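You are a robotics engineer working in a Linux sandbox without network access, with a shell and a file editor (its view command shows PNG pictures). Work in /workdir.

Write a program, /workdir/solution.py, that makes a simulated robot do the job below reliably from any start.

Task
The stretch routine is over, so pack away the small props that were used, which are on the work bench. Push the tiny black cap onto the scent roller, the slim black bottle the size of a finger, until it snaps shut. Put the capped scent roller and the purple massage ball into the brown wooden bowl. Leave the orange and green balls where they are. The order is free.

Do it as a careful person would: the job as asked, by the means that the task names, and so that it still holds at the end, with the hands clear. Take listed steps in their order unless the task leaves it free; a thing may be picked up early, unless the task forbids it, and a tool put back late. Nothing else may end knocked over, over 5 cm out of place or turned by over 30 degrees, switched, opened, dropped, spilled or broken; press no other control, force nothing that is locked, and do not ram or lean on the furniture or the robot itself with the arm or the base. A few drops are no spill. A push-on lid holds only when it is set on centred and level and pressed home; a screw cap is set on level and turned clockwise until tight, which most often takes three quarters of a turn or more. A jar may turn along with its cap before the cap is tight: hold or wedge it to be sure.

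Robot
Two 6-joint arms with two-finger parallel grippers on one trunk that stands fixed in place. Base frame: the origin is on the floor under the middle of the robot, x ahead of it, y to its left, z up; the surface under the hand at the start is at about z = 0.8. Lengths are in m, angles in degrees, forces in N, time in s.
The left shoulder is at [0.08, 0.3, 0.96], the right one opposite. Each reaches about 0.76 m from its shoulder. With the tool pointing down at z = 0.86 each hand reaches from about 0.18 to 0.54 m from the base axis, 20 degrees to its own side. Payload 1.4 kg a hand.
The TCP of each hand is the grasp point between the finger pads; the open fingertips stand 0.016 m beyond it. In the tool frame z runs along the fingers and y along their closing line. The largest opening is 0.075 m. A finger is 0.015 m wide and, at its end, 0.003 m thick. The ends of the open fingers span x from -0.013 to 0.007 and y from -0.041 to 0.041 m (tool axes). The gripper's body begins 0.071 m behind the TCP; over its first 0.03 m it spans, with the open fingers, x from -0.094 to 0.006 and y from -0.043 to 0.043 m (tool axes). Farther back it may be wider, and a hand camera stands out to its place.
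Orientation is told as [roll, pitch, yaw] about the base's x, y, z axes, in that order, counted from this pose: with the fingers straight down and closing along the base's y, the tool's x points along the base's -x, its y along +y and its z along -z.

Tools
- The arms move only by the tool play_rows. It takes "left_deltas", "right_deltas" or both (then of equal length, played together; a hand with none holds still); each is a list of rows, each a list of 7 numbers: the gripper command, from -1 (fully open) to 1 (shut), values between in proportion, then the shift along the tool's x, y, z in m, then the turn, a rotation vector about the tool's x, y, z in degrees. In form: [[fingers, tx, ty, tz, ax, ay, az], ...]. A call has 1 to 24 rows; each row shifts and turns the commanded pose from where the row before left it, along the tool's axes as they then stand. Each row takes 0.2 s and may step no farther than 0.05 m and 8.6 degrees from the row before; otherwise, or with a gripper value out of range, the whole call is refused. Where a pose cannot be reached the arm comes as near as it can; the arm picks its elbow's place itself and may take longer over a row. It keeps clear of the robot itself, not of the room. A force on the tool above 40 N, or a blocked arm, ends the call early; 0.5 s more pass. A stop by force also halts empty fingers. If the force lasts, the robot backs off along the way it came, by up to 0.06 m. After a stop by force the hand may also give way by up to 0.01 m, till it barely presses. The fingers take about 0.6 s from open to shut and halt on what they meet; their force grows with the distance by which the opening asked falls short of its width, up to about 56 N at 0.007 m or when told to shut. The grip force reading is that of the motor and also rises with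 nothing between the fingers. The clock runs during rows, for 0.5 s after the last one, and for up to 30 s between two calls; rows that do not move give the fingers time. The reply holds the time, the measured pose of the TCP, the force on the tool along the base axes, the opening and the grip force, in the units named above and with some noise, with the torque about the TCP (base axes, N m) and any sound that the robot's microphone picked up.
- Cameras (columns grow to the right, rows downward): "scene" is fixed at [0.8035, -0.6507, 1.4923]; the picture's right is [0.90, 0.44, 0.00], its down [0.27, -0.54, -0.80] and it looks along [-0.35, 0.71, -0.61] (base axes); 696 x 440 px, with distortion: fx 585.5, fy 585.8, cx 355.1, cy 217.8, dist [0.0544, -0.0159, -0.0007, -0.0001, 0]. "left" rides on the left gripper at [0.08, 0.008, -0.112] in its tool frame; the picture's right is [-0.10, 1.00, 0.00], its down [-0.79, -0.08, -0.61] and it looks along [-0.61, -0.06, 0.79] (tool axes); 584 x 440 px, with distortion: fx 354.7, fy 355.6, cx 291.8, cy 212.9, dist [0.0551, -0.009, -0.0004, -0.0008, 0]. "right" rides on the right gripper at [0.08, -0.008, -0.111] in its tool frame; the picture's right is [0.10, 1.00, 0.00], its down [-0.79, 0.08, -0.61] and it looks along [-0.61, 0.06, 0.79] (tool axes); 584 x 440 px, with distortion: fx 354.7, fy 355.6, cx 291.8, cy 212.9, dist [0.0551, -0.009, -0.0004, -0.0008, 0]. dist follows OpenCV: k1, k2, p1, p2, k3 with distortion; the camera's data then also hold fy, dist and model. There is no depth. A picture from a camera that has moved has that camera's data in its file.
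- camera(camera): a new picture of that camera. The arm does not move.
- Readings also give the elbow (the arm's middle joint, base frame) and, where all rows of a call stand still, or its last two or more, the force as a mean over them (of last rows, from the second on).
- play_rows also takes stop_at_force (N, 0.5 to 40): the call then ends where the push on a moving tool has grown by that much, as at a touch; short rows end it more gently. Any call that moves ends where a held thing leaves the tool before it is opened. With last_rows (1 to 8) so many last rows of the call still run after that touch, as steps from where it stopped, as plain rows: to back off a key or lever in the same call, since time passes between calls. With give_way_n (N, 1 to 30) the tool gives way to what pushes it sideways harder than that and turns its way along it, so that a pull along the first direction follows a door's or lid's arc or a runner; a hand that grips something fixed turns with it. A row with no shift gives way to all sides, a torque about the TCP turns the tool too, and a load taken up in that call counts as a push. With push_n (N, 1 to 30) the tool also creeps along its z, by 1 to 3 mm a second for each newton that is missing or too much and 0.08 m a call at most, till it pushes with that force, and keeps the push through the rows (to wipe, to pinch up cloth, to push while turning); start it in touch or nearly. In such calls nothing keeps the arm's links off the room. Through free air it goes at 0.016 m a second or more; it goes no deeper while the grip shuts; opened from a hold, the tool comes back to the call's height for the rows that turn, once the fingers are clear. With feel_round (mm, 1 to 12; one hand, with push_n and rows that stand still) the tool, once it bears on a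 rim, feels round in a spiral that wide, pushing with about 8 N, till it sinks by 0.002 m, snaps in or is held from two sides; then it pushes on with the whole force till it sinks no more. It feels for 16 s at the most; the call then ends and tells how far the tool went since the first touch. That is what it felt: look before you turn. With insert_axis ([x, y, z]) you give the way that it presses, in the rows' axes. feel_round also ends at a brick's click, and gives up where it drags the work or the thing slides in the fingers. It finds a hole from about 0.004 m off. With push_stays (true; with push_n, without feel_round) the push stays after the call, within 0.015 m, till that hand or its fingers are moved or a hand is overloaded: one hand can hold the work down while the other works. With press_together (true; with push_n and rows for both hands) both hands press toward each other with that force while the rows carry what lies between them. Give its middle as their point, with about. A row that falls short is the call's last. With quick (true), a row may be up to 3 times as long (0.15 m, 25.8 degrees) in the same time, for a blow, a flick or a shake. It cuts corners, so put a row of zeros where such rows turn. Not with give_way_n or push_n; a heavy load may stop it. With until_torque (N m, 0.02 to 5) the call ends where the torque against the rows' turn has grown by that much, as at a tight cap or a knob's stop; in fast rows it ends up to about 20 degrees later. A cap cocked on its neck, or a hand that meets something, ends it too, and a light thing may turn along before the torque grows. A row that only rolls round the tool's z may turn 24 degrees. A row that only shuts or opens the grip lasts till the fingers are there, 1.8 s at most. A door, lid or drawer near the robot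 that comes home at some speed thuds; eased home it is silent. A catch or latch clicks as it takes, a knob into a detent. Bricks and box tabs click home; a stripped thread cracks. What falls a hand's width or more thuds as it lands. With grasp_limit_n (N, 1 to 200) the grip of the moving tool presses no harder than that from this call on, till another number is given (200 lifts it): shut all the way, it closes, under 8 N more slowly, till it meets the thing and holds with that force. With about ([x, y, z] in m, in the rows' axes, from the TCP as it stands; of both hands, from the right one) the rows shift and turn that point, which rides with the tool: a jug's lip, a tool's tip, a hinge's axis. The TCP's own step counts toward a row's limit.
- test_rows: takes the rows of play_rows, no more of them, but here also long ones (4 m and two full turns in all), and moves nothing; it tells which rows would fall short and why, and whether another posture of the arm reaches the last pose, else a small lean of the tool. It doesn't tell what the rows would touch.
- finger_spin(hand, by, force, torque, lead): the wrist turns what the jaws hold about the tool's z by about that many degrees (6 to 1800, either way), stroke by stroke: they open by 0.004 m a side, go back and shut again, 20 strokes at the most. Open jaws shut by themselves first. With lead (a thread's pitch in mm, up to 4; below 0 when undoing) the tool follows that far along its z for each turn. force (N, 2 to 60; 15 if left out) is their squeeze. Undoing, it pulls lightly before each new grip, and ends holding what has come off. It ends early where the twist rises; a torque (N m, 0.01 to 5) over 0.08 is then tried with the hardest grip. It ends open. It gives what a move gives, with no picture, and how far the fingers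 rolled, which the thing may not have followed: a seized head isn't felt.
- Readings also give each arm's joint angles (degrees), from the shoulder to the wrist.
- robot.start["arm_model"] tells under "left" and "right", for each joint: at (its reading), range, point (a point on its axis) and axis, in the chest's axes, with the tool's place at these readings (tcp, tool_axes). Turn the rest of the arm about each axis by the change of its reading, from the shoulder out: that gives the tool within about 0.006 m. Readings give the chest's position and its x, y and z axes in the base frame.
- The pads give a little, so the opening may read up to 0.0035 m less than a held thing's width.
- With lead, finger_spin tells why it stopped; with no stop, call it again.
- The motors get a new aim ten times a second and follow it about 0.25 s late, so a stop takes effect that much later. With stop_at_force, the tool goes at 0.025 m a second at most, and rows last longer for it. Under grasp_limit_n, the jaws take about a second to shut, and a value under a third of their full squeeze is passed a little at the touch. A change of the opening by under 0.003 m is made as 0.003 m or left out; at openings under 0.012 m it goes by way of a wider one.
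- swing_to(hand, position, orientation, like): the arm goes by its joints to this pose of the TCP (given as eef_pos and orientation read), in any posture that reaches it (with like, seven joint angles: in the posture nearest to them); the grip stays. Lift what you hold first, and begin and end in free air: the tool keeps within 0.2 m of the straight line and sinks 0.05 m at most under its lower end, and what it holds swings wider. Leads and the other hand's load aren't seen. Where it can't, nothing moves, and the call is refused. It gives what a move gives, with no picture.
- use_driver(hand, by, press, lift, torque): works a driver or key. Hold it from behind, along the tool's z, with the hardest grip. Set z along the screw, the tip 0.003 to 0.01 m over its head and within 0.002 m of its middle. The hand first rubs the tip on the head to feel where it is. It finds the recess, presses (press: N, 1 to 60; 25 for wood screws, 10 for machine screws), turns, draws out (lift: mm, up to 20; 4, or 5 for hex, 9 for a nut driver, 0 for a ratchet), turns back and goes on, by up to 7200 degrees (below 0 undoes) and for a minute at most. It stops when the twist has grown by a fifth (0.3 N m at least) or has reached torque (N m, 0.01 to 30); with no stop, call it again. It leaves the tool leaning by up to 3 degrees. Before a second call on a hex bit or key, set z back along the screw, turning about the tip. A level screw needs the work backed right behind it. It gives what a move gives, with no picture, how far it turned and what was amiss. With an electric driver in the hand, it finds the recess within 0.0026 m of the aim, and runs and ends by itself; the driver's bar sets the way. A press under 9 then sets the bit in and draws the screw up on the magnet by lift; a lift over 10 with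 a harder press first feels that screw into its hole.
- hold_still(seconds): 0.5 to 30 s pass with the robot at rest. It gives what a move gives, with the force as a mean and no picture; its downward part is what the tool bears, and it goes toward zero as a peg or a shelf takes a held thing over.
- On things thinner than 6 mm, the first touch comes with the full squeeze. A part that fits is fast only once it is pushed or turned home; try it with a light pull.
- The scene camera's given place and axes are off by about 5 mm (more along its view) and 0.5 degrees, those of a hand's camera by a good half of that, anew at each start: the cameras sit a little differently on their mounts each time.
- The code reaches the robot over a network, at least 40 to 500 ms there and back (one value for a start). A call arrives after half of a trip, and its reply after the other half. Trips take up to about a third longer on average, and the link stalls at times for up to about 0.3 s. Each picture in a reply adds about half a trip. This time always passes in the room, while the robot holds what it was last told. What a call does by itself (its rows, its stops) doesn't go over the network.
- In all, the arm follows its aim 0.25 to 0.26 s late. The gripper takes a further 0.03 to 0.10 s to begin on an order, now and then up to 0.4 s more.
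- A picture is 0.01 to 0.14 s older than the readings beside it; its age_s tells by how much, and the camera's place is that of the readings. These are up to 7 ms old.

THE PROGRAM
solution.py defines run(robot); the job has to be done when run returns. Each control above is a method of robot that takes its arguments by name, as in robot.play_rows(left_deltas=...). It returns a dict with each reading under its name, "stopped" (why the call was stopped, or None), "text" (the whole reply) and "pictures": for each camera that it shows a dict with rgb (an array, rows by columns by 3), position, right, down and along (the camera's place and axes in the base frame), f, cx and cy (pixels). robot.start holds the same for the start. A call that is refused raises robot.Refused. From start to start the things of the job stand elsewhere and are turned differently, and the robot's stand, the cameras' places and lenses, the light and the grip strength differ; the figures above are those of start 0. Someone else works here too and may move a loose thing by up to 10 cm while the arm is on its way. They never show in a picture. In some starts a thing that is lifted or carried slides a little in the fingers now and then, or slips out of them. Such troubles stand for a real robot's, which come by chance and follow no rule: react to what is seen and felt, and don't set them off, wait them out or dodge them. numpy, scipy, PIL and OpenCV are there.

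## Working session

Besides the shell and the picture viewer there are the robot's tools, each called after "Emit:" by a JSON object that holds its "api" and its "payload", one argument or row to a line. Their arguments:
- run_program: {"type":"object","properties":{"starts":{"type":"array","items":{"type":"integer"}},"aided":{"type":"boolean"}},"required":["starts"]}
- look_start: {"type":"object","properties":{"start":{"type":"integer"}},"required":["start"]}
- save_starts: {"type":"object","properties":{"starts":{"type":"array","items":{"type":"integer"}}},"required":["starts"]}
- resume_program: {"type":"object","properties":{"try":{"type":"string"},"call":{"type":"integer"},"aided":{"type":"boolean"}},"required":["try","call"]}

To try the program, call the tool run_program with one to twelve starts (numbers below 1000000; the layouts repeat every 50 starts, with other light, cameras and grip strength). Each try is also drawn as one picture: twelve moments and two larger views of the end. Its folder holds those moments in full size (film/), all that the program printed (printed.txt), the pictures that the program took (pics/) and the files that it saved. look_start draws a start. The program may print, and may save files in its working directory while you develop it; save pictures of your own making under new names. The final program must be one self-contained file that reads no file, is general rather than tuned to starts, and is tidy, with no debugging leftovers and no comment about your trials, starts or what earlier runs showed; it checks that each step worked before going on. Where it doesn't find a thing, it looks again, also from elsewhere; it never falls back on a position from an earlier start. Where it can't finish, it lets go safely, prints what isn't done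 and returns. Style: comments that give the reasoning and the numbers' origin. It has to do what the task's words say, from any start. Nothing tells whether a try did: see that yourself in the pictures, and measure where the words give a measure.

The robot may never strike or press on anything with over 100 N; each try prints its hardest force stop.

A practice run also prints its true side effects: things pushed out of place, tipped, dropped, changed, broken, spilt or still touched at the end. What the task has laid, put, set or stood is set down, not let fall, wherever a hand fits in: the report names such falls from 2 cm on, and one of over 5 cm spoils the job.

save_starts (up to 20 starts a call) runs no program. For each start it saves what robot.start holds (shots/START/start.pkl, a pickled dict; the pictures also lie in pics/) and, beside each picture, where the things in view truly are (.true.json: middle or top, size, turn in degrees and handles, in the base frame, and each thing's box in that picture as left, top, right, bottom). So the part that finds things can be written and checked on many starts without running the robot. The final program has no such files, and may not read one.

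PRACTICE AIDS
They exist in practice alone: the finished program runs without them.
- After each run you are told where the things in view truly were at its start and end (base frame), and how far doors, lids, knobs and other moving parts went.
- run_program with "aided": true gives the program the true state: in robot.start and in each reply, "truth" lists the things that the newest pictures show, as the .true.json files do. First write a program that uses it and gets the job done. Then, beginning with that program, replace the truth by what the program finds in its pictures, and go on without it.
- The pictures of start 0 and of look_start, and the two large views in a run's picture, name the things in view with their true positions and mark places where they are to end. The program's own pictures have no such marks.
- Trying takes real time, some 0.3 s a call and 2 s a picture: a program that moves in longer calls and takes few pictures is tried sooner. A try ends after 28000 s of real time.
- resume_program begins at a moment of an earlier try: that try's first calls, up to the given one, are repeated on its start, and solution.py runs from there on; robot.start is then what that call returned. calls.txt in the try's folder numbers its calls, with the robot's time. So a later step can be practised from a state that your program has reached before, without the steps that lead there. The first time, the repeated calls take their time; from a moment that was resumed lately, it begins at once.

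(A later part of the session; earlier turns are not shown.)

```bash
cd /workdir; cat src/10_head.py src/20_shot.py
```

```text
"""Cap the scent roller, then put it and the purple massage ball into the wooden bowl.

The motors' readings are degrees off and the cap has about a millimetre of play on the
roller's neck, so each hand works from its own camera: matching the bench's wood grain
from picture to picture gives the camera's true pose, and the things are measured against
that. Lengths are in m; angles are in radians unless a name or comment says degrees.
"""
import itertools
from collections import Counter, namedtuple

import cv2
import numpy as np
from scipy.spatial.transform import Rotation

BENCH_Z = 0.8
UP = np.array([0.0, 0.0, 1.0])

# The things' sizes; a length runs along the axis that is upright when the thing stands.
Kind = namedtuple("Kind", "name radius length")
ROD_RADIUS = 0.0068
CAP = Kind("cap", ROD_RADIUS, 0.021)
ROLLER = Kind("scent roller", ROD_RADIUS, 0.042)    # up to its shoulder
NECK = Kind("neck", 0.0045, 0.006)                  # the metal tip, which the cap swallows
CAPPED = Kind("capped scent roller", ROD_RADIUS, ROLLER.length + CAP.length)
BALL = Kind("purple ball", 0.0315, 0.063)
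BALL_WEIGHT = 1.45                                  # in N, by how far it bends the wrist
BOWL = Kind("bowl", 0.091, 0.057)
BOWL_FLOOR = 0.006
BOWL_INSIDE = [0.053, 0.073, 0.085], [BOWL_FLOOR, 0.022, BOWL.length]   # radii and heights
BOWL_OUTSIDE = [0.054, 0.077, BOWL.radius], [0.0, 0.018, BOWL.length]

FULL_GAP = 0.075
ROW_TIME = 0.2

# Things are sought in the stretch of bench that the arms can reach, and a little beyond.
SEARCH_X = (0.15, 0.95)
SEARCH_Y = (-0.55, 0.55)


class Setback(Exception):
    """A step did not work out; the job looks at the bench afresh and goes on from there."""


def unit(v):
    return v / np.linalg.norm(v, axis=-1, keepdims=True)


def turn(rotvec):
    return cv2.Rodrigues(np.asarray(rotvec, float))[0]


def rotvec(matrix):
    return Rotation.from_matrix(matrix).as_rotvec()


def flat_distance(a, b):
    return np.linalg.norm((np.asarray(a) - b)[..., :2], axis=-1)


def at_height(point, height):
    return np.array([point[0], point[1], BENCH_Z + height])


def level(angles):
    """Level unit vectors at these angles from the base's x."""
    return np.stack([np.cos(angles), np.sin(angles), np.zeros_like(angles)], axis=-1)


def grid(xs, ys, height):
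    """Points at a height over the bench, indexed by x and then y."""
    x, y = np.meshgrid(xs, ys, indexing="ij")
    return np.stack([x, y, np.full_like(x, BENCH_Z + height)], axis=-1)


def in_search_area(point):
    return SEARCH_X[0] < point[0] < SEARCH_X[1] and SEARCH_Y[0] < point[1] < SEARCH_Y[1]


def circle(count):
    return np.arange(count) * 2 * np.pi / count


TOOL_DOWN = np.diag([-1.0, 1.0, -1.0])


def attitude(heading, pitch):
    """Tool axes with a level closing line, the fingers leaning `pitch` towards `heading`."""
    return turn(UP * heading) @ turn([0.0, -pitch, 0.0]) @ TOOL_DOWN


class Thing:
    """A thing at a place. `axis` points to its top."""

    def __init__(self, kind, centre, axis=UP):
        self.kind, self.centre, self.axis = kind, np.asarray(centre, float), axis

    @classmethod
    def standing(cls, kind, place):
        return cls(kind, at_height(place, kind.length / 2))

    @property
    def foot(self):
        return self.centre - self.axis * self.kind.length / 2

    @property
    def top(self):
        return self.centre + self.axis * self.kind.length / 2

    @property
    def stands(self):
        return abs(self.axis[2]) > 0.9

    @property
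    def erect(self):
        return self.axis[2] > 0.9

    def seen_from(self, position, axes):
        """The thing in the axes of a tool at this pose."""
        return Thing(self.kind, (self.centre - position) @ axes, self.axis @ axes)

    def carried_to(self, position, axes):
        """The reverse of `seen_from`."""
        return Thing(self.kind, position + axes @ self.centre, axes @ self.axis)

    def squared(self, closing):
        """The thing as fingers that close along this line will turn it."""
        return Thing(self.kind, self.centre, unit(self.axis - closing * (self.axis @ closing)))

    def settled(self):
        """The thing as it will come to rest; a rod topples from a lean of about 12 degrees."""
        if self.kind is BALL:
            return Thing.standing(BALL, self.centre)
        if abs(self.axis[2]) > np.cos(np.radians(12)):
            return Thing(self.kind, at_height(self.centre, self.kind.length / 2),
                         UP * np.sign(self.axis[2]))
        return Thing(self.kind, at_height(self.centre, ROD_RADIUS), unit(self.axis * [1, 1, 0]))

    def ring(self, count):
        """Unit vectors all round the axis."""
        return level(circle(count))[:, :2] @ np.linalg.svd([self.axis])[2][1:]

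    def surface(self):
        """Rings of points on a rod or the ball."""
        ring = self.ring(12)
        along = np.linspace(-1, 1, 7)
        width = np.ones_like(along)
        if self.kind is BALL:
            along, width = np.sin(along * np.pi / 2), np.cos(along * np.pi / 2)
        return np.vstack([self.centre + a * self.kind.length / 2 * self.axis
                          + w * self.kind.radius * ring for a, w in zip(along, width)])


# ---------------------------------------------------------------- kinematics

class Chain:
    """One arm's kinematics as its motors read them."""

    JOINTS = [0, 1, 3, 4, 5, 6]     # the third of the seven readings is a dummy

    def __init__(self, model, chest):
        self.home = np.radians(model["at"])[self.JOINTS]
        self.low, self.high = np.radians(model["range"])[self.JOINTS].T
        self.points = np.array(model["point"])[self.JOINTS] + chest
        self.axes = unit(np.array(model["axis"])[self.JOINTS])
        self.mirror = self.axes[0, 2]   # the left arm counts its sideways joints the other way
        self.home_position = np.array(model["tcp"]) + chest
        self.home_axes = Rotation.from_matrix(np.array(model["tool_axes"]).T).as_matrix()

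        self.foot, shoulder, elbow, fourth, fifth, sixth = self.points
        wrist = sixth + self.axes[5] * ((fifth - sixth) @ self.axes[5])
        links = np.diff([shoulder, elbow, fourth, wrist], axis=0)
        self.lengths = np.linalg.norm(links, axis=1)
        self.wrist = (wrist - self.home_position) @ self.home_axes
        self.shoulder = flat_distance(shoulder, self.foot), shoulder[2] - self.foot[2]
        self.straight_elbow = self.home[2] - np.arccos(unit(links[0]) @ unit(links[1]))

    def forward(self, q):
        """The tool's position and axes, and the Jacobian (shift over turn)."""
        rot, shift, axes, points = np.eye(3), np.zeros(3), [], []
        for axis, point, angle in zip(self.axes, self.points, q - self.home):
            axes.append(rot @ axis)
            points.append(rot @ point + shift)
            rot = rot @ turn(axis * angle)
            shift = points[-1] - rot @ point
        position = rot @ self.home_position + shift
        jacobian = np.vstack([np.cross(axes, position - np.array(points)).T, np.array(axes).T])
        return position, rot @ self.home_axes, jacobian

    def inverse(self, position, axes, spare=0.0):
        """The joint angles for poses (any number at once), and whether each can be reached.

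        The first joint swings the arm's plane through the wrist, where the last two axes
        meet. Those two and the sum of the three parallel joints are then Euler angles, and
        shoulder and elbow follow from the cosine rule; they stay `spare` short of full stretch.
        """
        wrist = position + axes @ self.wrist - self.foot
        heading = np.arctan2(wrist[..., 1], wrist[..., 0])
        ahead, left, up = (np.einsum("...i,...ij->j...", direction, axes @ TOOL_DOWN)
                           for direction in (level(heading), level(heading + np.pi / 2), UP))
        dip = np.arctan2(ahead[2], up[2])
        upper, fore, hand = self.lengths
        out = np.hypot(wrist[..., 0], wrist[..., 1]) + hand * np.sin(dip) - self.shoulder[0]
        rise = wrist[..., 2] + hand * np.cos(dip) - self.shoulder[1]
        longest = upper + fore - spare
        span = np.minimum(np.hypot(out, rise), longest)
        bend = np.arccos(np.clip((span ** 2 - upper ** 2 - fore ** 2) / (2 * upper * fore), -1, 1))
        shoulder = np.arctan2(out, rise) - np.arctan2(fore * np.sin(bend),
                                                      upper + fore * np.cos(bend))
        elbow = bend + self.straight_elbow
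        q = np.stack([self.mirror * heading, shoulder, elbow, np.pi + dip - shoulder - elbow,
                      np.arccos(np.clip(-self.mirror * left[2], -1, 1)),
                      -self.mirror * np.arctan2(left[0], left[1])], axis=-1)
        # A pose only counts as reached with room left for corrections and for pushing.
        room = np.minimum(q - self.low, self.high - q).min(axis=-1)
        return np.clip(q, self.low, self.high), (room > np.radians(4)) & (span < longest)


# ---------------------------------------------------------------- pictures

def blur(image, sigma):
    return cv2.GaussianBlur(image, (0, 0), sigma)


def sample(image, pixels, outside=0.0):
    """The image's values at an array of (column, row) positions."""
    where = np.asarray(pixels, np.float32)
    values = cv2.remap(image, where.reshape(-1, where.shape[-2], 2), None, cv2.INTER_LINEAR,
                       borderValue=outside)
    return values.reshape(where.shape[:-1] + image.shape[2:])


def hues(colour):
    """Redness and yellowness of colours, as log ratios that brightness does not change.

    Grain and shadow deepen red-over-green by 0.4 of green-over-blue; redness leaves that out.
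    """
    red, green, blue = np.moveaxis(np.log(colour), -1, 0)
    return red - green - 0.4 * (green - blue), green - blue


class Shot:
    """A picture with its camera. `origin` and `axes` hold the best known pose.

    Colours are told relative to the bare bench, which takes out the camera's cast.
    """

    def __init__(self, picture, first=None):
        self.rgb = np.asarray(picture["rgb"])
        self.origin = np.array(picture["position"], float)
        self.axes = Rotation.from_matrix(
            np.array([picture["right"], picture["down"], picture["along"]]).T).as_matrix()
        self.focal = picture["f"]
        self.matrix = np.array([[self.focal, 0.0, picture["cx"]],
                                [0.0, picture.get("fy", self.focal), picture["cy"]],
                                [0.0, 0.0, 1.0]])
        self.distortion = np.array(picture.get("dist", np.zeros(5)), float)
        self.value = blur(self.rgb.astype(np.float32), 0.6).max(axis=2)
        self.own_hand = np.zeros(self.value.shape, np.uint8)

        colour = blur(self.rgb.astype(np.float32) + 4, 1.2)
        self.wood_colour = self._wood_colour(colour, first)
        self.wood_value = self.wood_colour.max()
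        self.red, self.yellow = hues(colour / self.wood_colour)
        bench = (self.red > -0.15) & (self.red < 0.055) & (np.abs(self.yellow - 0.04) < 0.21)
        lit = (bench & (colour[..., 1] > 0.55 * self.wood_colour[1])).astype(np.uint8)
        square = np.ones((5, 5), np.uint8)
        self.wood = cv2.erode(cv2.morphologyEx(lit, cv2.MORPH_CLOSE, square), square)
        self.bench = (bench & (self.value > 0.3 * self.wood_value)).astype(np.uint8)
        # Not the bench, not the grey robot, and neither the ball's purple nor the bowl's brown.
        grey = (self.red > -0.2) & (self.red < 0.04) & (self.yellow < 0.0)
        purple = (self.red > 0.25) & (self.yellow < -0.62) & (self.red < -0.9 * self.yellow)
        self.brown = (self.yellow > -0.1) & (self.yellow < 0.5) & (np.abs(self.red) < 0.21)
        self.purple = purple.astype(np.uint8)
        self.foreign = (~(bench | grey | purple | self.brown)).astype(np.uint8)

    def _wood_colour(self, colour, first):
        """The bench's colour. A camera's cast stays as its first shot has it; brightness varies."""
        if first:
            red, yellow = hues(colour / first.wood_colour)
            wood = (np.abs(red) < 0.03) & (np.abs(yellow) < 0.08) & (colour[..., 1] > 70)
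            return np.median(colour[wood], axis=0) if wood.sum() > 500 else first.wood_colour
        middle = grid(np.linspace(0.42, 0.7, 9), np.linspace(-0.4, 0.4, 17), 0.0)
        colour = colour[self.covered_by(middle)]
        red, yellow = hues(colour)
        warm = (np.abs(red) < 0.3) & (yellow > 0.12) & (yellow < 0.7) & (colour[..., 1] > 70)
        # The bowl and the cork blocks are warm too, but redder.
        return np.median(colour[warm & (red < np.percentile(red[warm], 30) + 0.05)], axis=0)

    def project(self, points):
        """Pixels of points; far off the picture for those behind or beside the camera."""
        local = (points - self.origin) @ self.axes
        depth = np.maximum(local[..., 2], 1e-3)
        x, y = local[..., 0] / depth, local[..., 1] / depth
        r2 = np.minimum(x * x + y * y, 2.0)     # the lens model only holds inside the picture
        k1, k2, p1, p2, k3 = self.distortion
        gain = 1 + r2 * (k1 + r2 * (k2 + r2 * k3))
        tilt = np.where(r2 < 2.0, 2 * (p1 * y + p2 * x), 0.0)
        bent = np.stack([x * (gain + tilt) + p2 * r2, y * (gain + tilt) + p1 * r2], axis=-1)
        return np.clip(bent * self.matrix.diagonal()[:2] + self.matrix[:2, 2], -5000, 5000)

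    def rays(self, pixels):
        flat = cv2.undistortPoints(np.asarray(pixels, float).reshape(-1, 1, 2),
                                   self.matrix, self.distortion)[:, 0]
        return unit(np.c_[flat, np.ones(len(flat))]) @ self.axes.T

    def on_level(self, pixels, height):
        """Where the pixels' rays meet the level that lies `height` over the bench."""
        rays = self.rays(pixels)
        reach = (BENCH_Z + height - self.origin[2]) / np.minimum(rays[:, 2], -1e-3)
        return self.origin + rays * reach[:, None]

    def covered_by(self, points, margin=0):
        """The pixels within `margin` of the points' hull."""
        hull = cv2.convexHull(np.round(self.project(points)).reshape(-1, 2).astype(np.int32))
        mask = cv2.fillConvexPoly(np.zeros(self.value.shape, np.uint8), hull, 1)
        return cv2.polylines(mask, [hull], True, 1, thickness=max(2 * margin, 1)) > 0

    def hide(self, points):
        """Mark the hull of these points as covered by the robot."""
        self.own_hand[self.covered_by(points, 2)] = 1
        for mask in (self.wood, self.bench, self.foreign):
            mask[self.own_hand > 0] = 0

    def shows(self, points):
        """Which points lie in the picture and off the camera's own hand."""
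        return sample(self.own_hand, self.project(np.atleast_2d(points)), outside=1) == 0

    def edges(self, points, outward, reach, image=None, least_step=None):
        """Seek a dark-to-light edge within `reach` pixels of each point of an outline.

        Gives the outward directions in the picture, the edges' distances along them, and
        which points have such an edge at all.
        """
        if image is None:
            # Black against lit or shaded wood rises by well over a twentieth of the wood's
            # brightness a pixel; the grain, and black against the grey fingers, do not.
            image, least_step = np.minimum(self.value, self.wood_value), 0.07 * self.wood_value
        pixels = self.project(points)
        normals = unit(self.project(points + 1e-4 * outward) - pixels + 1e-12)
        steps = np.arange(-reach - 1, reach + 1.01, 0.5)
        lines = pixels[:, None] + normals[:, None] * steps[:, None]
        profile = sample(image, lines, outside=np.nan)
        rise = np.nan_to_num(profile[:, 2:] - profile[:, :-2])
        best = rise[:, 1:-1].argmax(axis=1) + 1
        before, peak, after = (rise[np.arange(len(rise)), best + k] for k in (-1, 0, 1))
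        between = 0.5 * (before - after) / np.minimum(before - 2 * peak + after, -1e-6)
        found = (peak > least_step) & (peak >= np.maximum(before, after))
        return normals, steps[best + 1] + 0.5 * np.clip(between, -1, 1), found

    def sensitivity(self, points, normals):
        """Pixels that outline points move along their normals per metre in x, y and z."""
        pixels = self.project(points)
        return np.stack([((self.project(points + 1e-4 * e) - pixels) * normals).sum(axis=1) / 1e-4
                         for e in np.eye(3)], axis=1)


def robust_step(design, misses, scale, pull, spread):
    """One reweighted least-squares step; `pull` leads back to a prior of that `spread`."""
    weighted = design.T / (1 + (misses / scale) ** 2)
    prior = np.asarray(spread, float) ** -2.0
    return np.linalg.solve(weighted @ design + np.diag(prior), weighted @ misses + prior * pull)


# ---------------------------------------------------------------- the gripper's shape

# A finger is a triangular blade. Its sections, measured on pictures taken by the other
# hand: (z, far x, near x, thickness) in tool axes.
FINGER_SECTIONS = np.array([[0.016, -0.005, 0.006, 0.0025],
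                            [-0.010, -0.028, 0.006, 0.0074],
                            [-0.031, -0.047, 0.006, 0.017],
                            [-0.047, -0.070, 0.006, 0.024],
                            [-0.055, -0.094, 0.006, 0.027],
                            [-0.072, -0.094, 0.006, 0.028]])


def section_corners(section, gap, side):
    z, far, near, thickness = section
    return np.array([[x, side * (gap / 2 + t), z] for x in (far, near) for t in (0.0, thickness)])


def draw_own_hand(shot, position, axes, gap):
    """Mark where the gripper at this pose covers the picture of its own camera."""
    pieces = [np.vstack([section_corners(a, gap, side), section_corners(b, gap, side)])
              for a, b in itertools.pairwise(FINGER_SECTIONS) for side in (-1, 1)]
    pieces.append(np.array(list(itertools.product((-0.094, 0.006), (-0.048, 0.048),
                                                  (-0.062, -0.10)))))
    for piece in pieces:
        shot.hide(position + piece @ axes.T)


def finger_section(z):
    return [np.interp(-z, -FINGER_SECTIONS[:, 0], column) for column in FINGER_SECTIONS.T[1:]]


def hand_points(*gaps):
    """Points on the hand, in tool axes, with the fingers at each of these openings."""
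    points = []
    for z in (0.016, 0.008, 0.0, -0.01, -0.02, -0.031, -0.043, -0.055):
        far, near, thickness = finger_section(z)
        xs = np.linspace(far, near, 2 + int((near - far) / 0.016))
        ys = [side * (gap / 2 + t) for side in (-1, 1) for gap in gaps for t in (0.0, thickness)]
        points += itertools.product(xs, ys, [z])
    # The gripper's body, the wrist, the camera's strut and the camera.
    points += itertools.product(np.linspace(-0.094, 0.006, 6), np.linspace(-0.055, 0.055, 7),
                                [-0.066])
    points += itertools.product([-0.094, -0.044, 0.006], [-0.045, 0.0, 0.045], [-0.1, -0.14, -0.18])
    points += itertools.product([0.02, 0.04, 0.06], [-0.012, 0.012], [-0.108])
    points += itertools.product([0.078, 0.102], [-0.024, -0.008, 0.008, 0.024], [-0.113, -0.137])
    return np.array(points)


def finger_offset(shot, position, axes, gap):
    """How far the open fingers appear from their nominal place, in tool axes.

    The camera sits some millimetres off its mount; this is that error, reversed.
    """
    points, outward = [], []
    for side in (-1, 1):
        for z in np.linspace(0.012, -0.006, 8):
            far, near, thickness = finger_section(z)
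            points += [[far, side * gap / 2, z], [near, side * (gap / 2 + thickness), z]]
            outward += [[0, -side, 0], [0, side, 0]]
        points += [[0.0055, side * (gap / 2 + t), 0.0155] for t in (0.0008, 0.0012, 0.0016)]
        outward += [[0.8, 0, 0.6]] * 3
    points, outward = position + np.array(points) @ axes.T, np.array(outward) @ axes.T
    shift = np.zeros(3)
    for reach in (24, 24, 16, 8, 4, 2, 2):
        normals, misses, found = shot.edges(points + shift, outward, reach)
        design = shot.sensitivity(points + shift, normals)
        shift += robust_step(design[found], misses[found], reach / 2, -shift, [0.003] * 3)
    return shift @ axes
```

```bash
cd /workdir; cat src/40_rods.py
```

```text
# ---------------------------------------------------------------- the cap and the roller

def outline(rod, eye):
    """Points on a rod's silhouette and the outward directions there."""
    view = eye - rod.centre
    across = view - rod.axis * (view @ rod.axis)
    front, side = unit(across), unit(np.cross(rod.axis, across))
    graze = np.arccos(min(1.0, ROD_RADIUS / np.linalg.norm(across)))

    def radial(angles):
        return np.outer(np.cos(angles), front) + np.outer(np.sin(angles), side)

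    points, outward = [], []
    along = np.arange(0.0015, rod.kind.length - 0.001, 0.0015)
    for normal in radial([-graze, graze]):
        points.append(rod.foot + np.outer(along, rod.axis) + ROD_RADIUS * normal)
        outward.append(np.tile(normal, (len(along), 1)))
    for end, face in ((rod.foot, -rod.axis), (rod.top, rod.axis)):
        # An end that faces the eye is outlined by its far rim, the other by its near rim.
        angles = np.linspace(-1.2, 1.2, 11) + (np.pi if (eye - end) @ face > 0 else 0.0)
        normals = radial(angles)
        rim = end + ROD_RADIUS * normals
        out = unit(np.cross(np.cross(rod.axis, normals), rim - eye))
        points.append(rim)
        outward.append(out * np.sign((out * (normals + face)).sum(axis=1))[:, None])
    points, outward = np.vstack(points), np.vstack(outward)
    if rod.kind is ROLLER and (eye - rod.top) @ rod.axis > 0:
        # The bright neck hides the middle of the shoulder's far rim.
        keep = (np.abs((points - rod.top) @ side) > NECK.radius + 0.001) | (
            (points - rod.top) @ rod.axis < -0.0005)
        points, outward = points[keep], outward[keep]
    return points, outward


# The ways in which a rod may be off, each a shift and a turn of one standard deviation.
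STANDING = np.diag([0.01, 0.01, 0, 0, 0, 0])[:2]
LYING = np.vstack([STANDING, [0, 0, 0, 0, 0, 0.5]])


def fit_rod(shot, rod, freedom=None, reaches=(6, 3, 2, 2)):
    """The rod moved onto its edges in a shot, and the share of its outline that lies on them.

    Outline behind the camera's own fingers does not count, unless little else is left.
    """
    if freedom is None:
        freedom = STANDING if rod.stands else LYING
    # The last unknown is how many pixels blur takes off a dark shape all round (0.1 to 0.6).
    start, amounts = rod, np.zeros(len(freedom) + 1)
    for reach in (*reaches, 0):
        points, outward = outline(rod, shot.origin)
        normals, misses, found = shot.edges(points, outward, reach or 2)
        misses += 0.3 + 0.1 * amounts[-1]
        shown = shot.shows(points)
        found &= shown
        if reach:
            shift = shot.sensitivity(points, normals)
            design = np.c_[np.c_[shift, np.cross(points - rod.centre, shift)] @ freedom.T,
                           np.full(len(points), -0.1)]
            amounts += robust_step(design[found], misses[found], reach ** 2 / 6, -amounts,
                                   np.ones(len(amounts)))
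            move = amounts[:-1] @ freedom
            rod = Thing(rod.kind, start.centre + move[:3], turn(move[3:]) @ start.axis)
    # The rims are rounded by about 0.5 mm, which shows from close by.
    slack = 0.6 + 0.0003 * shot.focal / np.linalg.norm(rod.centre - shot.origin)
    return rod, (found & (np.abs(misses) < slack)).sum() / max(shown.sum(), 0.4 * len(points))


def dark_blobs(shot):
    """The pixels of each dark spot that is about as large as a rod."""
    # A rod in full light has half the bench's brightness; a shadow or the bowl may be as dark.
    for darkness in (0.55, 0.4, 0.25):
        dark = (shot.value < darkness * shot.wood_value) & (shot.own_hand == 0)
        count, labels, stats, middles = cv2.connectedComponentsWithStats(dark.astype(np.uint8))
        for k in range(1, count):
            place = shot.on_level(middles[k], 0.015)[0]
            pixel = np.linalg.norm(place - shot.origin) / shot.focal
            area = stats[k, cv2.CC_STAT_AREA] * pixel ** 2
            # From half of a rod's end to twice the capped roller's side, and five pixels wide.
            if in_search_area(place) and 0.7e-4 < area < 18e-4 and pixel < 0.4 * ROD_RADIUS:
                yield np.argwhere(labels == k)[:, ::-1]


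def wood_around(shot, rod):
    """The share of a rod's surroundings that has the colour of the bench or the bowl."""
    points, outward = outline(rod, shot.origin)
    points = points + outward * (0.001 + 2 * np.linalg.norm(rod.centre - shot.origin) / shot.focal)
    red, yellow, value = (sample(image, shot.project(points))
                          for image in (shot.red, shot.yellow, shot.value))
    wooden = (yellow > -0.2) & (np.abs(red) < 0.21) & (value > 0.28 * shot.wood_value)
    shown = shot.shows(points)
    return (wooden & shown).sum() / max(shown.sum(), 0.8 * len(points))


def rods_on_blobs(shot, kinds):
    """Rods of these kinds fitted to each dark spot, each with how well it matches."""
    for pixels, kind in itertools.product(dark_blobs(shot), kinds):
        flat = shot.on_level(pixels, ROD_RADIUS)
        longest = np.linalg.eigh(np.cov(flat.T))[1][:, -1]
        guesses = [Thing(kind, shot.on_level(pixels.mean(axis=0), kind.length / 2)[0])]
        # The cap is too stubby for its blob's long axis to tell how it lies.
        guesses += [Thing(kind, flat.mean(axis=0), turn(UP * angle) @ longest)
                    for angle in ((0.0, 0.8, -0.8, 1.6) if kind is CAP else (0.0,))]
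        for guess in guesses:
            if wood_around(shot, guess) > 0.3:
                rod, on_edges = fit_rod(shot, guess)
                yield rod, on_edges * wood_around(shot, rod)


def find_rods(shot, kinds, known):
    """The best match in a shot for each of these kinds, sought first where it is `known`."""
    matches = [fit_rod(shot, known[kind], reaches=(10, 6, 3, 2, 2))
               for kind in kinds if kind in known]
    matches = [(rod, on_edges + 0.1) for rod, on_edges in matches if on_edges > 0.65]
    if len(matches) < len(kinds):
        matches += rods_on_blobs(shot, kinds)
    # From afar a standing rod fits as well as one that lies along the view, and the cap
    # nearly fits the roller's end: the likelier one gets a head start.
    matches = [(rod, score + 0.06 * rod.stands + 0.03 * (rod.kind is not CAP))
               for rod, score in matches]
    best, taken = {}, np.zeros(shot.value.shape, bool)
    for rod, score in sorted(matches, key=lambda match: -match[1]):
        covered = shot.covered_by(rod.surface())
        if score > 0.75 and (covered & taken).sum() < 0.3 * covered.sum():
            taken |= covered
            best.setdefault(rod.kind, rod)
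            rod.score = score  # DEV
    for kind, rod in best.items():
        if rod.axis @ known.get(kind, rod).axis < -0.5:
            rod.axis = -rod.axis
        if looks_reversed(shot, rod):
            rod.axis = -rod.axis
    return best


def looks_reversed(shot, rod):
    """Whether a shot from close by shows that the rod's top is at the other end."""
    view = shot.origin - rod.centre
    if np.linalg.norm(view) > 0.4:
        return False
    if rod.kind is CAP:
        face = rod.axis * np.sign(view @ rod.axis)
        end = rod.centre + face * CAP.length / 2
        bore, rim = (end + radius * rod.ring(24) for radius in (0.0028, 0.0056))
        if not shot.shows(rim).all():
            return False
        bore, rim = (np.percentile(sample(shot.value, shot.project(ring)), 20)
                     for ring in (bore, rim))
        # The bore has 0.15 to 0.4 of its rim's brightness, the closed end 0.85 or more.
        # Seen edge-on, either end looks closed.
        if face @ rod.axis > 0:
            return bore < 0.6 * rim
        return bore > 0.8 * rim and unit(view) @ face > 0.4
    if rod.kind is ROLLER and not rod.stands:
        # The neck is about 0.2 less yellow than the bench.
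        free = ~shot.covered_by(rod.surface(), 1) & (shot.own_hand == 0)
        greyness = []
        for way in (-1, 1):
            neck = Thing(NECK, rod.centre + way * rod.axis * (ROLLER.length + NECK.length) / 2,
                         rod.axis)
            yellow = shot.yellow[free & shot.covered_by(neck.surface())]
            greyness.append(-np.percentile(yellow, 25) if len(yellow) > 20 else 0.1)
        return greyness[0] > greyness[1] + 0.05
    return False
```

```bash
cd /workdir; cat src/30_survey.py src/50_round.py src/55_plan.py
```

```text
# ---------------------------------------------------------------- where a hand truly is

class TopView:
    """A shot's wood grain, drawn from above on a grid that all shots share."""

    CELL = 0.001
    HALF_PATCH = 14
    STRIDE = 16
    NODES = np.stack(np.meshgrid(np.arange(10, 68), np.arange(-42, 43), indexing="ij"),
                     axis=-1).reshape(-1, 2) * STRIDE

    @classmethod
    def place(cls, cells):
        cells = np.asarray(cells, float)
        return np.concatenate([cells * cls.CELL, np.full(cells.shape[:-1] + (1,), BENCH_Z)], -1)

    @classmethod
    def coverage(cls, shot):
        """The grid nodes that a shot shows as wood, at no more than 3.5 mm to a pixel."""
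        points = cls.place(cls.NODES)
        height = max(shot.origin[2] - BENCH_Z, 1e-3)
        footprint = ((points - shot.origin) ** 2).sum(axis=1) / (height * shot.focal)
        return (sample(shot.wood, shot.project(points)) > 0) & (footprint < 0.0035)

    def __init__(self, shot, nodes, margin):
        self.corner = nodes.min(axis=0) - margin
        rows, columns = nodes.max(axis=0) + margin + 1 - self.corner
        pixels = shot.project(self.place(np.indices((rows, columns)).transpose(1, 2, 0)
                                         + self.corner))
        grey = np.log(blur(shot.rgb.astype(np.float32).mean(axis=2) + 4, 0.7))
        self.mask = sample(shot.wood, pixels).astype(np.float32)
        grain = sample(grey, pixels) * self.mask
        # The band from 1 to 3.5 mm keeps the grain and drops the arms' soft shadows.
        fine, coarse = (blur(grain, s) / (blur(self.mask, s) + 1e-6) for s in (1.0, 3.5))
        self.grain = (fine - coarse) * self.mask

    def around(self, image, node, half):
        i, j = node - self.corner
        return image[i - half:i + half + 1, j - half:j + half + 1]


def match_patch(patch, window):
    """A patch's shift from the middle of a window, with its weight matrix, or None."""
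    scores = cv2.matchTemplate(window, patch, cv2.TM_CCOEFF_NORMED)
    best = np.array(np.unravel_index(scores.argmax(), scores.shape))
    if scores.max() < 0.7 or best.min() == 0 or best.max() == len(scores) - 1:
        return None
    shift = best - (len(scores) - 1) / 2
    slopes = np.stack([g.ravel() for g in np.gradient(patch)]).astype(float)
    structure = slopes @ slopes.T + 1e-6 * np.eye(2)
    for _ in range(4):
        row, column = shift + (len(window) - 1) / 2
        other = cv2.getRectSubPix(window, patch.shape, (column, row))
        rest = (patch - other * np.linalg.norm(patch) / (np.linalg.norm(other) + 1e-9)).ravel()
        shift = shift + np.clip(0.8 * np.linalg.solve(structure, slopes @ rest), -1, 1)
    # Straight grain tells nothing along itself; the structure tensor weighs that in. About
    # 25 neighbouring cells share their noise, and no match is trusted below 0.05 cells.
    covariance = np.linalg.inv(structure) * 25 * rest.var() + 0.05 ** 2 * np.eye(2)
    return shift, np.linalg.cholesky(np.linalg.inv(covariance)).T / TopView.CELL


def match_grain(first, second, reach):
    """Rays of two shots (camera axes) to the same spots of grain, with weights, or None."""
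    nodes = TopView.NODES[TopView.coverage(first) & TopView.coverage(second)]
    if len(nodes) < 12:
        return None
    half = TopView.HALF_PATCH
    a, b = (TopView(shot, nodes, half + reach) for shot in (first, second))
    nodes = [n for n in nodes if all(v.around(v.mask, n, half + 1).all() for v in (a, b))]
    nodes = nodes[::1 + len(nodes) // 160]
    matches = []
    for node in nodes:
        match = match_patch(a.around(a.grain, node, half), b.around(b.grain, node, half + reach))
        if match:
            matches.append(((TopView.place(node) - first.origin) @ first.axes,
                            (TopView.place(node + match[0]) - second.origin) @ second.axes,
                            match[1]))
    if len(matches) < max(8, 0.4 * len(nodes)):
        return None
    return [np.array(column) for column in zip(*matches)]


def bench_hits(shot, rays):
    rays = rays @ shot.axes.T
    return shot.origin + rays * ((BENCH_Z - shot.origin[2]) / rays[:, 2:])


def hit_jacobian(shot, hits):
    """How the hits move on the bench as the camera shifts and turns."""
    rays = hits - shot.origin
    slide = np.zeros((len(rays), 2, 3))
    slide[:, 0, 0] = slide[:, 1, 1] = 1.0
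    slide[:, :, 2] = -rays[:, :2] / rays[:, 2:]
    return np.concatenate([slide, np.cross(rays[:, None], slide)], axis=2)


class Survey:
    """Fits the poses of one hand's shots, and with them the errors of its arm.

    The errors are six joint offsets, a tilt of the arm's foot about x and y, and a shift of
    the tool at the home pose. Mean (the sag under gravity) and spread come from calibrating
    such arms against the bench; they leave about 1.2 mm and 0.2 degrees of play a shot.
    """

    ERROR_MEAN = np.r_[np.radians([0, 1.1, 0, 0, 0, 0, 0, -1.25]), np.zeros(3)]
    ERROR_SPREAD = np.r_[np.radians([0.4, 0.5, 0.8, 3.5, 1.5, 3.0, 0.3, 0.4]), [0.002] * 3]
    PLAY = np.repeat([0.0012, np.radians(0.2)], 3)

    def __init__(self, chain, picture):
        self.chain = chain
        self.errors = self.ERROR_MEAN.copy()
        self.shots, self.joints, self.links = [], [], {}
        shot = Shot(picture)
        self.read_mount = (shot.origin - chain.home_position) @ chain.home_axes
        self.mount = self.read_mount
        self.mount_axes = chain.home_axes.T @ shot.axes
        self.mount_offsets = []

    def _frame(self, errors):
        """The tilt of the arm about its foot, and the shift that keeps its tool at home."""
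        chain, tilt = self.chain, turn([errors[6], errors[7], 0.0])
        home = chain.foot + tilt @ (chain.forward(chain.home + errors[:6])[0] - chain.foot)
        return tilt, chain.home_position + errors[8:] - home

    def tool_pose(self, q, errors=None):
        """The tool's true pose at these joint readings."""
        errors = self.errors if errors is None else errors
        tilt, shift = self._frame(errors)
        position, axes, _ = self.chain.forward(q + errors[:6])
        return self.chain.foot + shift + tilt @ (position - self.chain.foot), tilt @ axes

    def joints_for(self, position, axes):
        """The joint readings that truly give a pose, and whether it can be reached."""
        tilt, shift = self._frame(self.errors)
        # Both as read and truly, the elbow stays bent by 14 degrees, which takes 4 mm of its
        # reach. Straighter, it reads forces that are not there, and large errors grow larger.
        foot = self.chain.foot
        stretch = unit(position - foot) @ shift
        spare = 0.004 + np.maximum(stretch, -0.15 * stretch)
        q, reached = self.chain.inverse(foot + (position - foot - shift) @ tilt, tilt.T @ axes, spare)
        return q - self.errors[:6], reached

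    def bends(self, q):
        """The elbow's bend at these readings, as read and as it truly is."""
        read = q[..., 2] - self.chain.straight_elbow
        stretch = level(self.chain.mirror * q[..., 0]) @ self._frame(self.errors)[1]
        return read, 2 * np.arccos(np.minimum(np.cos(read / 2)
                                              + stretch / self.chain.lengths[:2].sum(), 1.0))

    def tool_in(self, shot):
        """The tool's pose as this shot has it."""
        axes = shot.axes @ self.mount_axes.T
        return shot.origin - axes @ self.mount, axes

    def _camera_pose(self, q, errors):
        position, axes = self.tool_pose(q, errors)
        return position + axes @ self.mount, axes @ self.mount_axes

    def is_tied(self, shot):
        """Whether the shot's pose rests on the grain and not on the readings alone."""
        return any(self.shots[k] is shot for pair in self.links for k in pair)

    def add(self, picture, gap):
        shot = Shot(picture, self.shots[0] if self.shots else None)
        axes = shot.axes @ self.mount_axes.T
        position = shot.origin - axes @ self.read_mount
        if gap > 0.9 * FULL_GAP and len(self.mount_offsets) < 5:
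            self.mount_offsets.append(finger_offset(shot, position, axes, gap))
            self.mount = self.read_mount - np.median(self.mount_offsets, axis=0)
        q = self.chain.inverse(position, axes)[0]
        shot.origin, shot.axes = self._camera_pose(q, self.errors)
        draw_own_hand(shot, *self.tool_in(shot), gap)
        self.shots.append(shot)
        self.joints.append(q)
        # While the arm's errors are unknown the grain may lie 2 cm off; later a few mm.
        settled = len(self.links) >= 8
        if settled:
            self._link(8)
        if not (settled and self.is_tied(shot)):
            self._link(20)
            self._link(6)
        return shot

    def _link(self, reach):
        """Match the newest shot with the one before it and the two that overlap it most."""
        new = len(self.shots) - 1
        seen = TopView.coverage(self.shots[new])
        overlap = [(seen & TopView.coverage(shot)).sum() for shot in self.shots[:new]]
        for old in {*np.argsort(overlap)[-2:], *range(new)[-1:]}:
            self.links.pop((old, new), None)
            matches = match_grain(self.shots[old], self.shots[new], reach)
            if matches:
                self.links[old, new] = matches
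        self._adjust()

    def _adjust(self):
        """Bundle adjustment of all camera poses and the arm's errors."""
        count = len(self.errors)
        size = count + 6 * len(self.shots)

        def slots(k):
            return count + 6 * k + np.arange(6)

        def offset(pose, other):
            return np.r_[pose[0] - other[0], rotvec(pose[1] @ other[1].T)]

        by_errors = []
        for q in self.joints:
            pose = self._camera_pose(q, self.errors)
            by_errors.append(np.array([offset(self._camera_pose(q, self.errors + 1e-4 * e), pose)
                                       for e in np.eye(count)]).T / 1e-4)
        for outlier in (30, 10, 5, 2, 2, 2):    # in standard deviations of a match
            normal, gradient = np.zeros((size, size)), np.zeros(size)

            def include(index, design, misses):
                normal[np.ix_(index, index)] += design.T @ design
                gradient[index] += design.T @ misses

            include(np.arange(count), np.diag(1 / self.ERROR_SPREAD),
                    (self.errors - self.ERROR_MEAN) / self.ERROR_SPREAD)
            for k, (shot, q) in enumerate(zip(self.shots, self.joints)):
                misses = offset((shot.origin, shot.axes), self._camera_pose(q, self.errors))
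                include(np.r_[:count, slots(k)],
                        np.c_[-by_errors[k], np.eye(6)] / self.PLAY[:, None], misses / self.PLAY)
            for (i, j), (rays_a, rays_b, weights) in self.links.items():
                a, b = self.shots[i], self.shots[j]
                hits = bench_hits(a, rays_a)
                misses = (weights @ (hits - bench_hits(b, rays_b))[:, :2, None])[..., 0]
                design = weights @ np.concatenate([hit_jacobian(a, hits),
                                                   -hit_jacobian(b, hits)], axis=2)
                trust = (1 + (misses ** 2).sum(axis=1) / outlier ** 2) ** -0.5
                include(np.r_[slots(i), slots(j)], (design * trust[:, None, None]).reshape(-1, 12),
                        (misses * trust[:, None]).ravel())
            step = -np.linalg.solve(normal, gradient)
            self.errors = self.errors + step[:count]
            for shot, move in zip(self.shots, step[count:].reshape(-1, 6)):
                shot.origin, shot.axes = shot.origin + move[:3], turn(move[3:]) @ shot.axes


# ---------------------------------------------------------------- the ball and the bowl

def find_ball(shot, hand=None):
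    """The purple ball on the bench, or else between the fingers of a hand at this pose."""
    best, best_share = None, 0.3    # a third of its outline is enough to place it
    steps = np.mgrid[-50:51, -50:51].reshape(2, -1).T * 0.001
    purple = cv2.morphologyEx(shot.purple, cv2.MORPH_OPEN, np.ones((3, 3)))
    for contour in cv2.findContours(purple, cv2.RETR_EXTERNAL, cv2.CHAIN_APPROX_NONE)[0]:
        pixels = contour[::1 + len(contour) // 150, 0]
        if hand:
            centres = hand[0] + 0.6 * steps @ hand[1].T[::2]
        else:
            centres = shot.on_level(pixels.mean(axis=0), BALL.radius) + steps @ np.eye(2, 3)
        if len(contour) < 20 or not in_search_area(centres.mean(axis=0)):
            continue
        rays, to_centres = shot.rays(pixels), centres - shot.origin
        beside = np.sqrt(np.maximum((to_centres ** 2).sum(axis=1)[:, None]
                                    - (to_centres @ rays.T) ** 2, 0.0)) - BALL.radius
        # Where something hides the ball its outline runs inside the disc, but never outside.
        k = np.abs(np.clip(beside, -0.003, 0.01)).sum(axis=1).argmin()
        grazing = pixels[np.abs(beside[k]) < 0.003] - shot.project(centres[k])
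        share = len(np.unique(np.arctan2(*grazing.T) // (np.pi / 12))) / 24
        if share > best_share and beside[k].max() < 0.008:
            best, best_share = Thing(BALL, centres[k]), share
    return best


def bowl_outline(shot, foot):
    """Points on the bowl's silhouette and the outward directions there."""
    radial = np.tile(level(circle(144)), (3, 1))
    radii, heights = np.repeat(BOWL_OUTSIDE, 144, axis=1)[..., None]
    points = foot + radii * radial + heights * UP
    hull = cv2.convexHull(shot.project(points).astype(np.float32), returnPoints=False)[:, 0]
    points = points[hull]
    outward = unit(np.cross(np.cross(UP, radial[hull]), points - shot.origin))
    away = points - at_height(foot, BOWL.length / 2)
    return points, outward * np.sign((outward * away).sum(axis=1))[:, None]


def fit_bowl(shot, brown, guess):
    """The bowl moved from a guessed place onto the edge of the brown, or None."""
    foot = at_height(guess, 0.0)
    for slack in (0.02, 0.02, 0.012, 0.006, 0.004, 0.003):
        points, outward = bowl_outline(shot, foot)
        reach = 2 + int(slack * shot.focal / np.linalg.norm(foot - shot.origin))
        normals, misses, found = shot.edges(points, outward, reach, -brown, 0.15)
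        shown = shot.shows(points) & (sample(shot.purple, shot.project(points)) == 0)
        found &= shown
        # Seen from low down, a millimetre's error in the camera's height would pass for a
        # centimetre of distance, so the height gets a little play.
        foot += robust_step(shot.sensitivity(points, normals)[found], misses[found], reach / 2,
                            at_height(foot, 0.0) - foot, [0.01, 0.01, 0.0005])
    # The pink timer is as red as the bowl, but it is less yellow than the bench.
    yellow = sample(shot.yellow, shot.project(points - 0.005 * outward))[found]
    trace2('bowl', found.sum(), shown.sum(), foot)  # DEV
    if found.sum() < max(36, 0.55 * shown.sum()) or np.mean(yellow > 0.05) < 0.3:
        return None
    return Thing(BOWL, foot + UP * BOWL.length / 2)


def find_bowl(shot, known=None):
    """The bowl, sought first where it is known to have been, or None."""
    # The bowl is 0.1 to 0.17 redder than the bench, the cork blocks about half of that.
    brown = np.where(shot.brown, np.clip((shot.red - 0.08) / 0.05, -1, 1), -1)
    bowl = known and fit_bowl(shot, brown, known.centre)
    if bowl:
        return bowl
    cell = 0.004
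    cells = grid(np.arange(*SEARCH_X, cell), np.arange(*SEARCH_Y, cell), BOWL.length)
    from_above = sample(brown * (shot.brown & (shot.own_hand == 0)), shot.project(cells))
    radius = np.hypot(*np.mgrid[-29:30, -29:30]) * cell - BOWL.radius
    kernel = np.select([radius < -0.025, radius < 0.0, radius < 0.022], [0.4, 1.0, -1.0])
    scores = cv2.filter2D(from_above, -1, kernel / np.abs(kernel).sum(),
                          borderType=cv2.BORDER_CONSTANT)
    if scores.max() < 0.1:
        return None
    return fit_bowl(shot, brown, cells.reshape(-1, 3)[scores.argmax()])


# ---------------------------------------------------------------- room for the hand

class Relief:
    """A height map of all that stands on the bench."""

    CELL = 0.002
    MARGINS = np.array([0.0, 0.004, 0.01, 0.02])
    CELLS = grid(np.arange(*SEARCH_X, CELL), np.arange(*SEARCH_Y, CELL), 0.0)
    CLUTTER_HEIGHT = 0.066      # the timer with its keys, the tallest thing near the props

    def __init__(self, things, shots):
        # Clutter is where some shot shows a foreign colour and none shows the bare bench.
        self.bare, foreign = np.zeros((2,) + self.CELLS.shape[:2], bool)
        for shot in shots:
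            pixels = shot.project(self.CELLS)
            self.bare |= sample(shot.bench, pixels) > 0
            foreign |= sample(shot.foreign, pixels) > 0
        clutter = cv2.morphologyEx((foreign & ~self.bare).astype(np.uint8), cv2.MORPH_OPEN,
                                   np.ones((5, 5), np.uint8))
        heights = (clutter * self.CLUTTER_HEIGHT).astype(np.float32)
        for thing in things:
            heights = np.maximum(heights, self._heights_of(thing), dtype=np.float32)
        self.layers = np.stack([cv2.dilate(heights, cv2.getStructuringElement(
            cv2.MORPH_ELLIPSE, (1 + 2 * round(margin / self.CELL),) * 2))
            for margin in self.MARGINS], axis=-1)

    def _heights_of(self, thing):
        offsets = (self.CELLS - thing.centre) * [1, 1, 0]
        half = thing.kind.length / 2 + NECK.length * (thing.kind is ROLLER)
        if not thing.stands:
            along = offsets @ thing.axis
            across = np.linalg.norm(offsets - along[..., None] * thing.axis, axis=-1)
            return ((np.abs(along) < half) & (across < ROD_RADIUS)) * (
                thing.centre[2] - BENCH_Z + ROD_RADIUS)
        radius = np.linalg.norm(offsets, axis=-1)
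        if thing.kind is BOWL:
            half = np.interp(radius, *BOWL_INSIDE) - half
        if thing.kind is BALL:
            half = np.sqrt(np.maximum(BALL.radius ** 2 - radius ** 2, 0.0))
        return (radius < thing.kind.radius) * (thing.centre[2] - BENCH_Z + half)

    def intrusion(self, positions, axes, points):
        """For each pose and margin, how far the tool's points lie under the widened relief."""
        world = positions[:, None] + points @ axes.transpose(0, 2, 1)
        index = np.round((world - self.CELLS[0, 0])[..., :2] / self.CELL).astype(int)
        index = np.clip(index, 0, np.array(self.bare.shape) - 1)
        return (self.layers[index[..., 0], index[..., 1]] - (world[..., 2:] - BENCH_Z)).max(axis=1)

    def crowding(self, positions, axes, points):
        """What it costs to bring the points so near to things; endless where they might touch."""
        depths = self.intrusion(positions, axes, points)
        near = np.clip(depths[:, 2:] + 0.6 * self.MARGINS[2:], 0.0, 0.02) @ [150.0, 50.0]
        return np.where(depths[:, 1] < -0.001, near, np.inf)


def cheapest(costs, extra):
    """The index where costs plus extra(indices) is least, and that sum.

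    The extra is dear to work out, so it is only asked for while it could still matter.
    """
    best, least = None, np.inf
    order = np.argsort(costs)
    for batch in np.array_split(order, 1 + len(order) // 200):
        if not costs[batch[0]] < least:
            break
        totals = costs[batch] + extra(batch)
        if totals.min() < least:
            best, least = batch[totals.argmin()], totals.min()
    return best, least


def spins(count):
    """Turns about z that divide the circle."""
    return Rotation.from_rotvec(np.outer(circle(count), UP)).as_matrix()


Plan = namedtuple("Plan", "position axes cost")
Grasp = namedtuple("Grasp", "position axes cost width")


def cost_of(plan):
    return plan.cost if plan else np.inf


def open_gap(width):
    """The opening with which to come down on a thing: a centimetre of room on either side."""
    return min(width + 0.02, FULL_GAP)


def release_gap(width):
    return min(width + 0.01, FULL_GAP)


def grasps(thing):
    """All ways to take a thing with a level closing line, without regard to reach or room.

    They come in groups that need the same opening.
    """
    width = 2 * thing.kind.radius
    # Each hold: headings, the point taken, its place in the tool, a cost and the width met.
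    if thing.kind is BALL:
        holds = [(circle(24), thing.centre, [-0.005, 0.0, -0.001], 0.0, width)]
    elif thing.stands:
        # Near its top, which keeps the camera off the bench and the cap's rim free. The
        # very tips serve only where the arm is too short for a fuller hold.
        point = at_height(thing.centre, thing.kind.length - (0.007 if thing.kind is CAP else 0.009))
        holds = [(circle(24), point, [-0.001, 0.0, depth], cost, width)
                 for depth, cost in ((0.009, 0.0), (0.013, 4.0))]
    else:
        # Fingers that come askew turn a lying rod into line as they close.
        headings = np.arctan2(thing.axis[1], thing.axis[0]) + circle(2)
        holds = [(headings + skew, thing.centre + 0.003 * thing.axis, [0.0, 0.0, 0.0125],
                  8 * skew ** 2, width / np.cos(skew) + 0.016 * abs(np.tan(skew)))
                 for skew in np.radians([0, -20, 20, -40, 40])]
    tips = section_corners(FINGER_SECTIONS[0], width, 1)
    for headings, point, pad, cost, width in holds:
        axes = np.array([attitude(heading, pitch) for heading in headings
                         for pitch in np.radians(np.arange(-50, 61, 5))])
        positions = point - axes @ pad
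        positions[:, 2] = np.maximum(positions[:, 2],
                                     BENCH_Z + 0.0015 - (axes[:, 2] @ tips.T).min(axis=1))
        yield positions, axes, cost, width


def plan_grasp(arm, relief, thing, onward):
    """The best grasp, or None; `onward` tells what a thing so held costs at the next step."""
    best = None
    for positions, axes, cost, width in grasps(thing):
        costs = (cost + arm.strain(positions, axes)
                 + relief.crowding(positions, axes, hand_points(width, open_gap(width))))
        for k in np.argsort(costs):
            if not costs[k] < cost_of(best):
                break
            total = costs[k] + onward(thing.squared(axes[k, :, 1]).seen_from(positions[k], axes[k]))
            if total < cost_of(best):
                best = Grasp(positions[k], axes[k], total, width)
    return best


def upright(held, axes):
    """The tool's axes, turned the least that makes the held rod stand."""
    axis = axes @ held.axis
    about = np.cross(axis, UP) + 1e-9 * axes[:, 1]
    return turn(unit(about) * np.arccos(np.clip(axis[2], -1, 1))) @ axes


def plan_stand(arm, relief, held, feet):
    """The best pose that holds a rod upright with its foot at one of `feet`."""
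    axes = np.tile(spins(24) @ upright(held, TOOL_DOWN), (len(feet), 1, 1))
    positions = np.repeat(feet, 24, axis=0) - axes @ held.foot
    points = hand_points(open_gap(2 * ROD_RADIUS))
    k, cost = cheapest(arm.strain(positions, axes),
                       lambda batch: relief.crowding(positions[batch], axes[batch], points))
    return None if k is None else Plan(positions[k], axes[k], cost)


def plan_lay(arm, relief, held, spots, pointing=(0.0, 0.0, 0.0)):
    """The best pose that lays the held thing down over one of `spots`, with the least fall.

    `pointing` is the way that its top should point, if that matters.
    """
    leans = [attitude(arm.heading(spots[0]) + np.radians(aside), np.radians(pitch))
             for aside in (0, -25, 25, -55, 55, -90, 90, 180)
             for pitch in (range(10, 61, 10) if aside else range(0, 81, 5))]
    attitudes = (np.array(leans)[:, None] @ spins(18)).reshape(-1, 3, 3)
    axes = np.tile(attitudes, (len(spots), 1, 1))
    positions = np.repeat(spots, len(attitudes), axis=0) - axes @ held.centre
    positions[:, 2] += relief.intrusion(positions, axes, held.surface())[:, 0]
    resting = (positions + axes @ held.centre)[:, 2].min()
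    # Where the hand does not fit in, the thing is let go a little higher.
    points = hand_points(release_gap(2 * held.kind.radius))
    reached = np.isfinite(arm.strain(positions, axes))
    if not reached.any():
        return None
    positions, axes = positions[reached], axes[reached]
    depths = relief.intrusion(positions, axes, points)[:, 1:2]
    positions = np.vstack([positions + UP * np.maximum(depths + room, 0.0)
                           for room in (0.002, 0.006, 0.012)])
    axes = np.tile(axes, (3, 1, 1))
    falls = (positions + axes @ held.centre)[:, 2] - resting
    costs = (arm.strain(positions, axes) - 5 * (axes @ held.axis) @ pointing
             + np.where(falls < 0.045, (falls / 0.006) ** 2, np.inf))
    k, cost = cheapest(costs, lambda batch: relief.crowding(positions[batch], axes[batch], points))
    if held is arm.held: trace('   lay fall', None if k is None else falls[k], cost)  # DEV
    return None if k is None else Plan(positions[k], axes[k], cost)


def plan_pack(arm, relief, held, bowl):
    """The best pose that lays the held thing into the bowl."""
    around = level(arm.heading(bowl.centre) + circle(8))
    offsets = np.vstack([np.zeros(3)] + [radius * around for radius in (0.015, 0.03, 0.042, 0.05)])
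    return plan_lay(arm, relief, held, bowl.centre + offsets)
```

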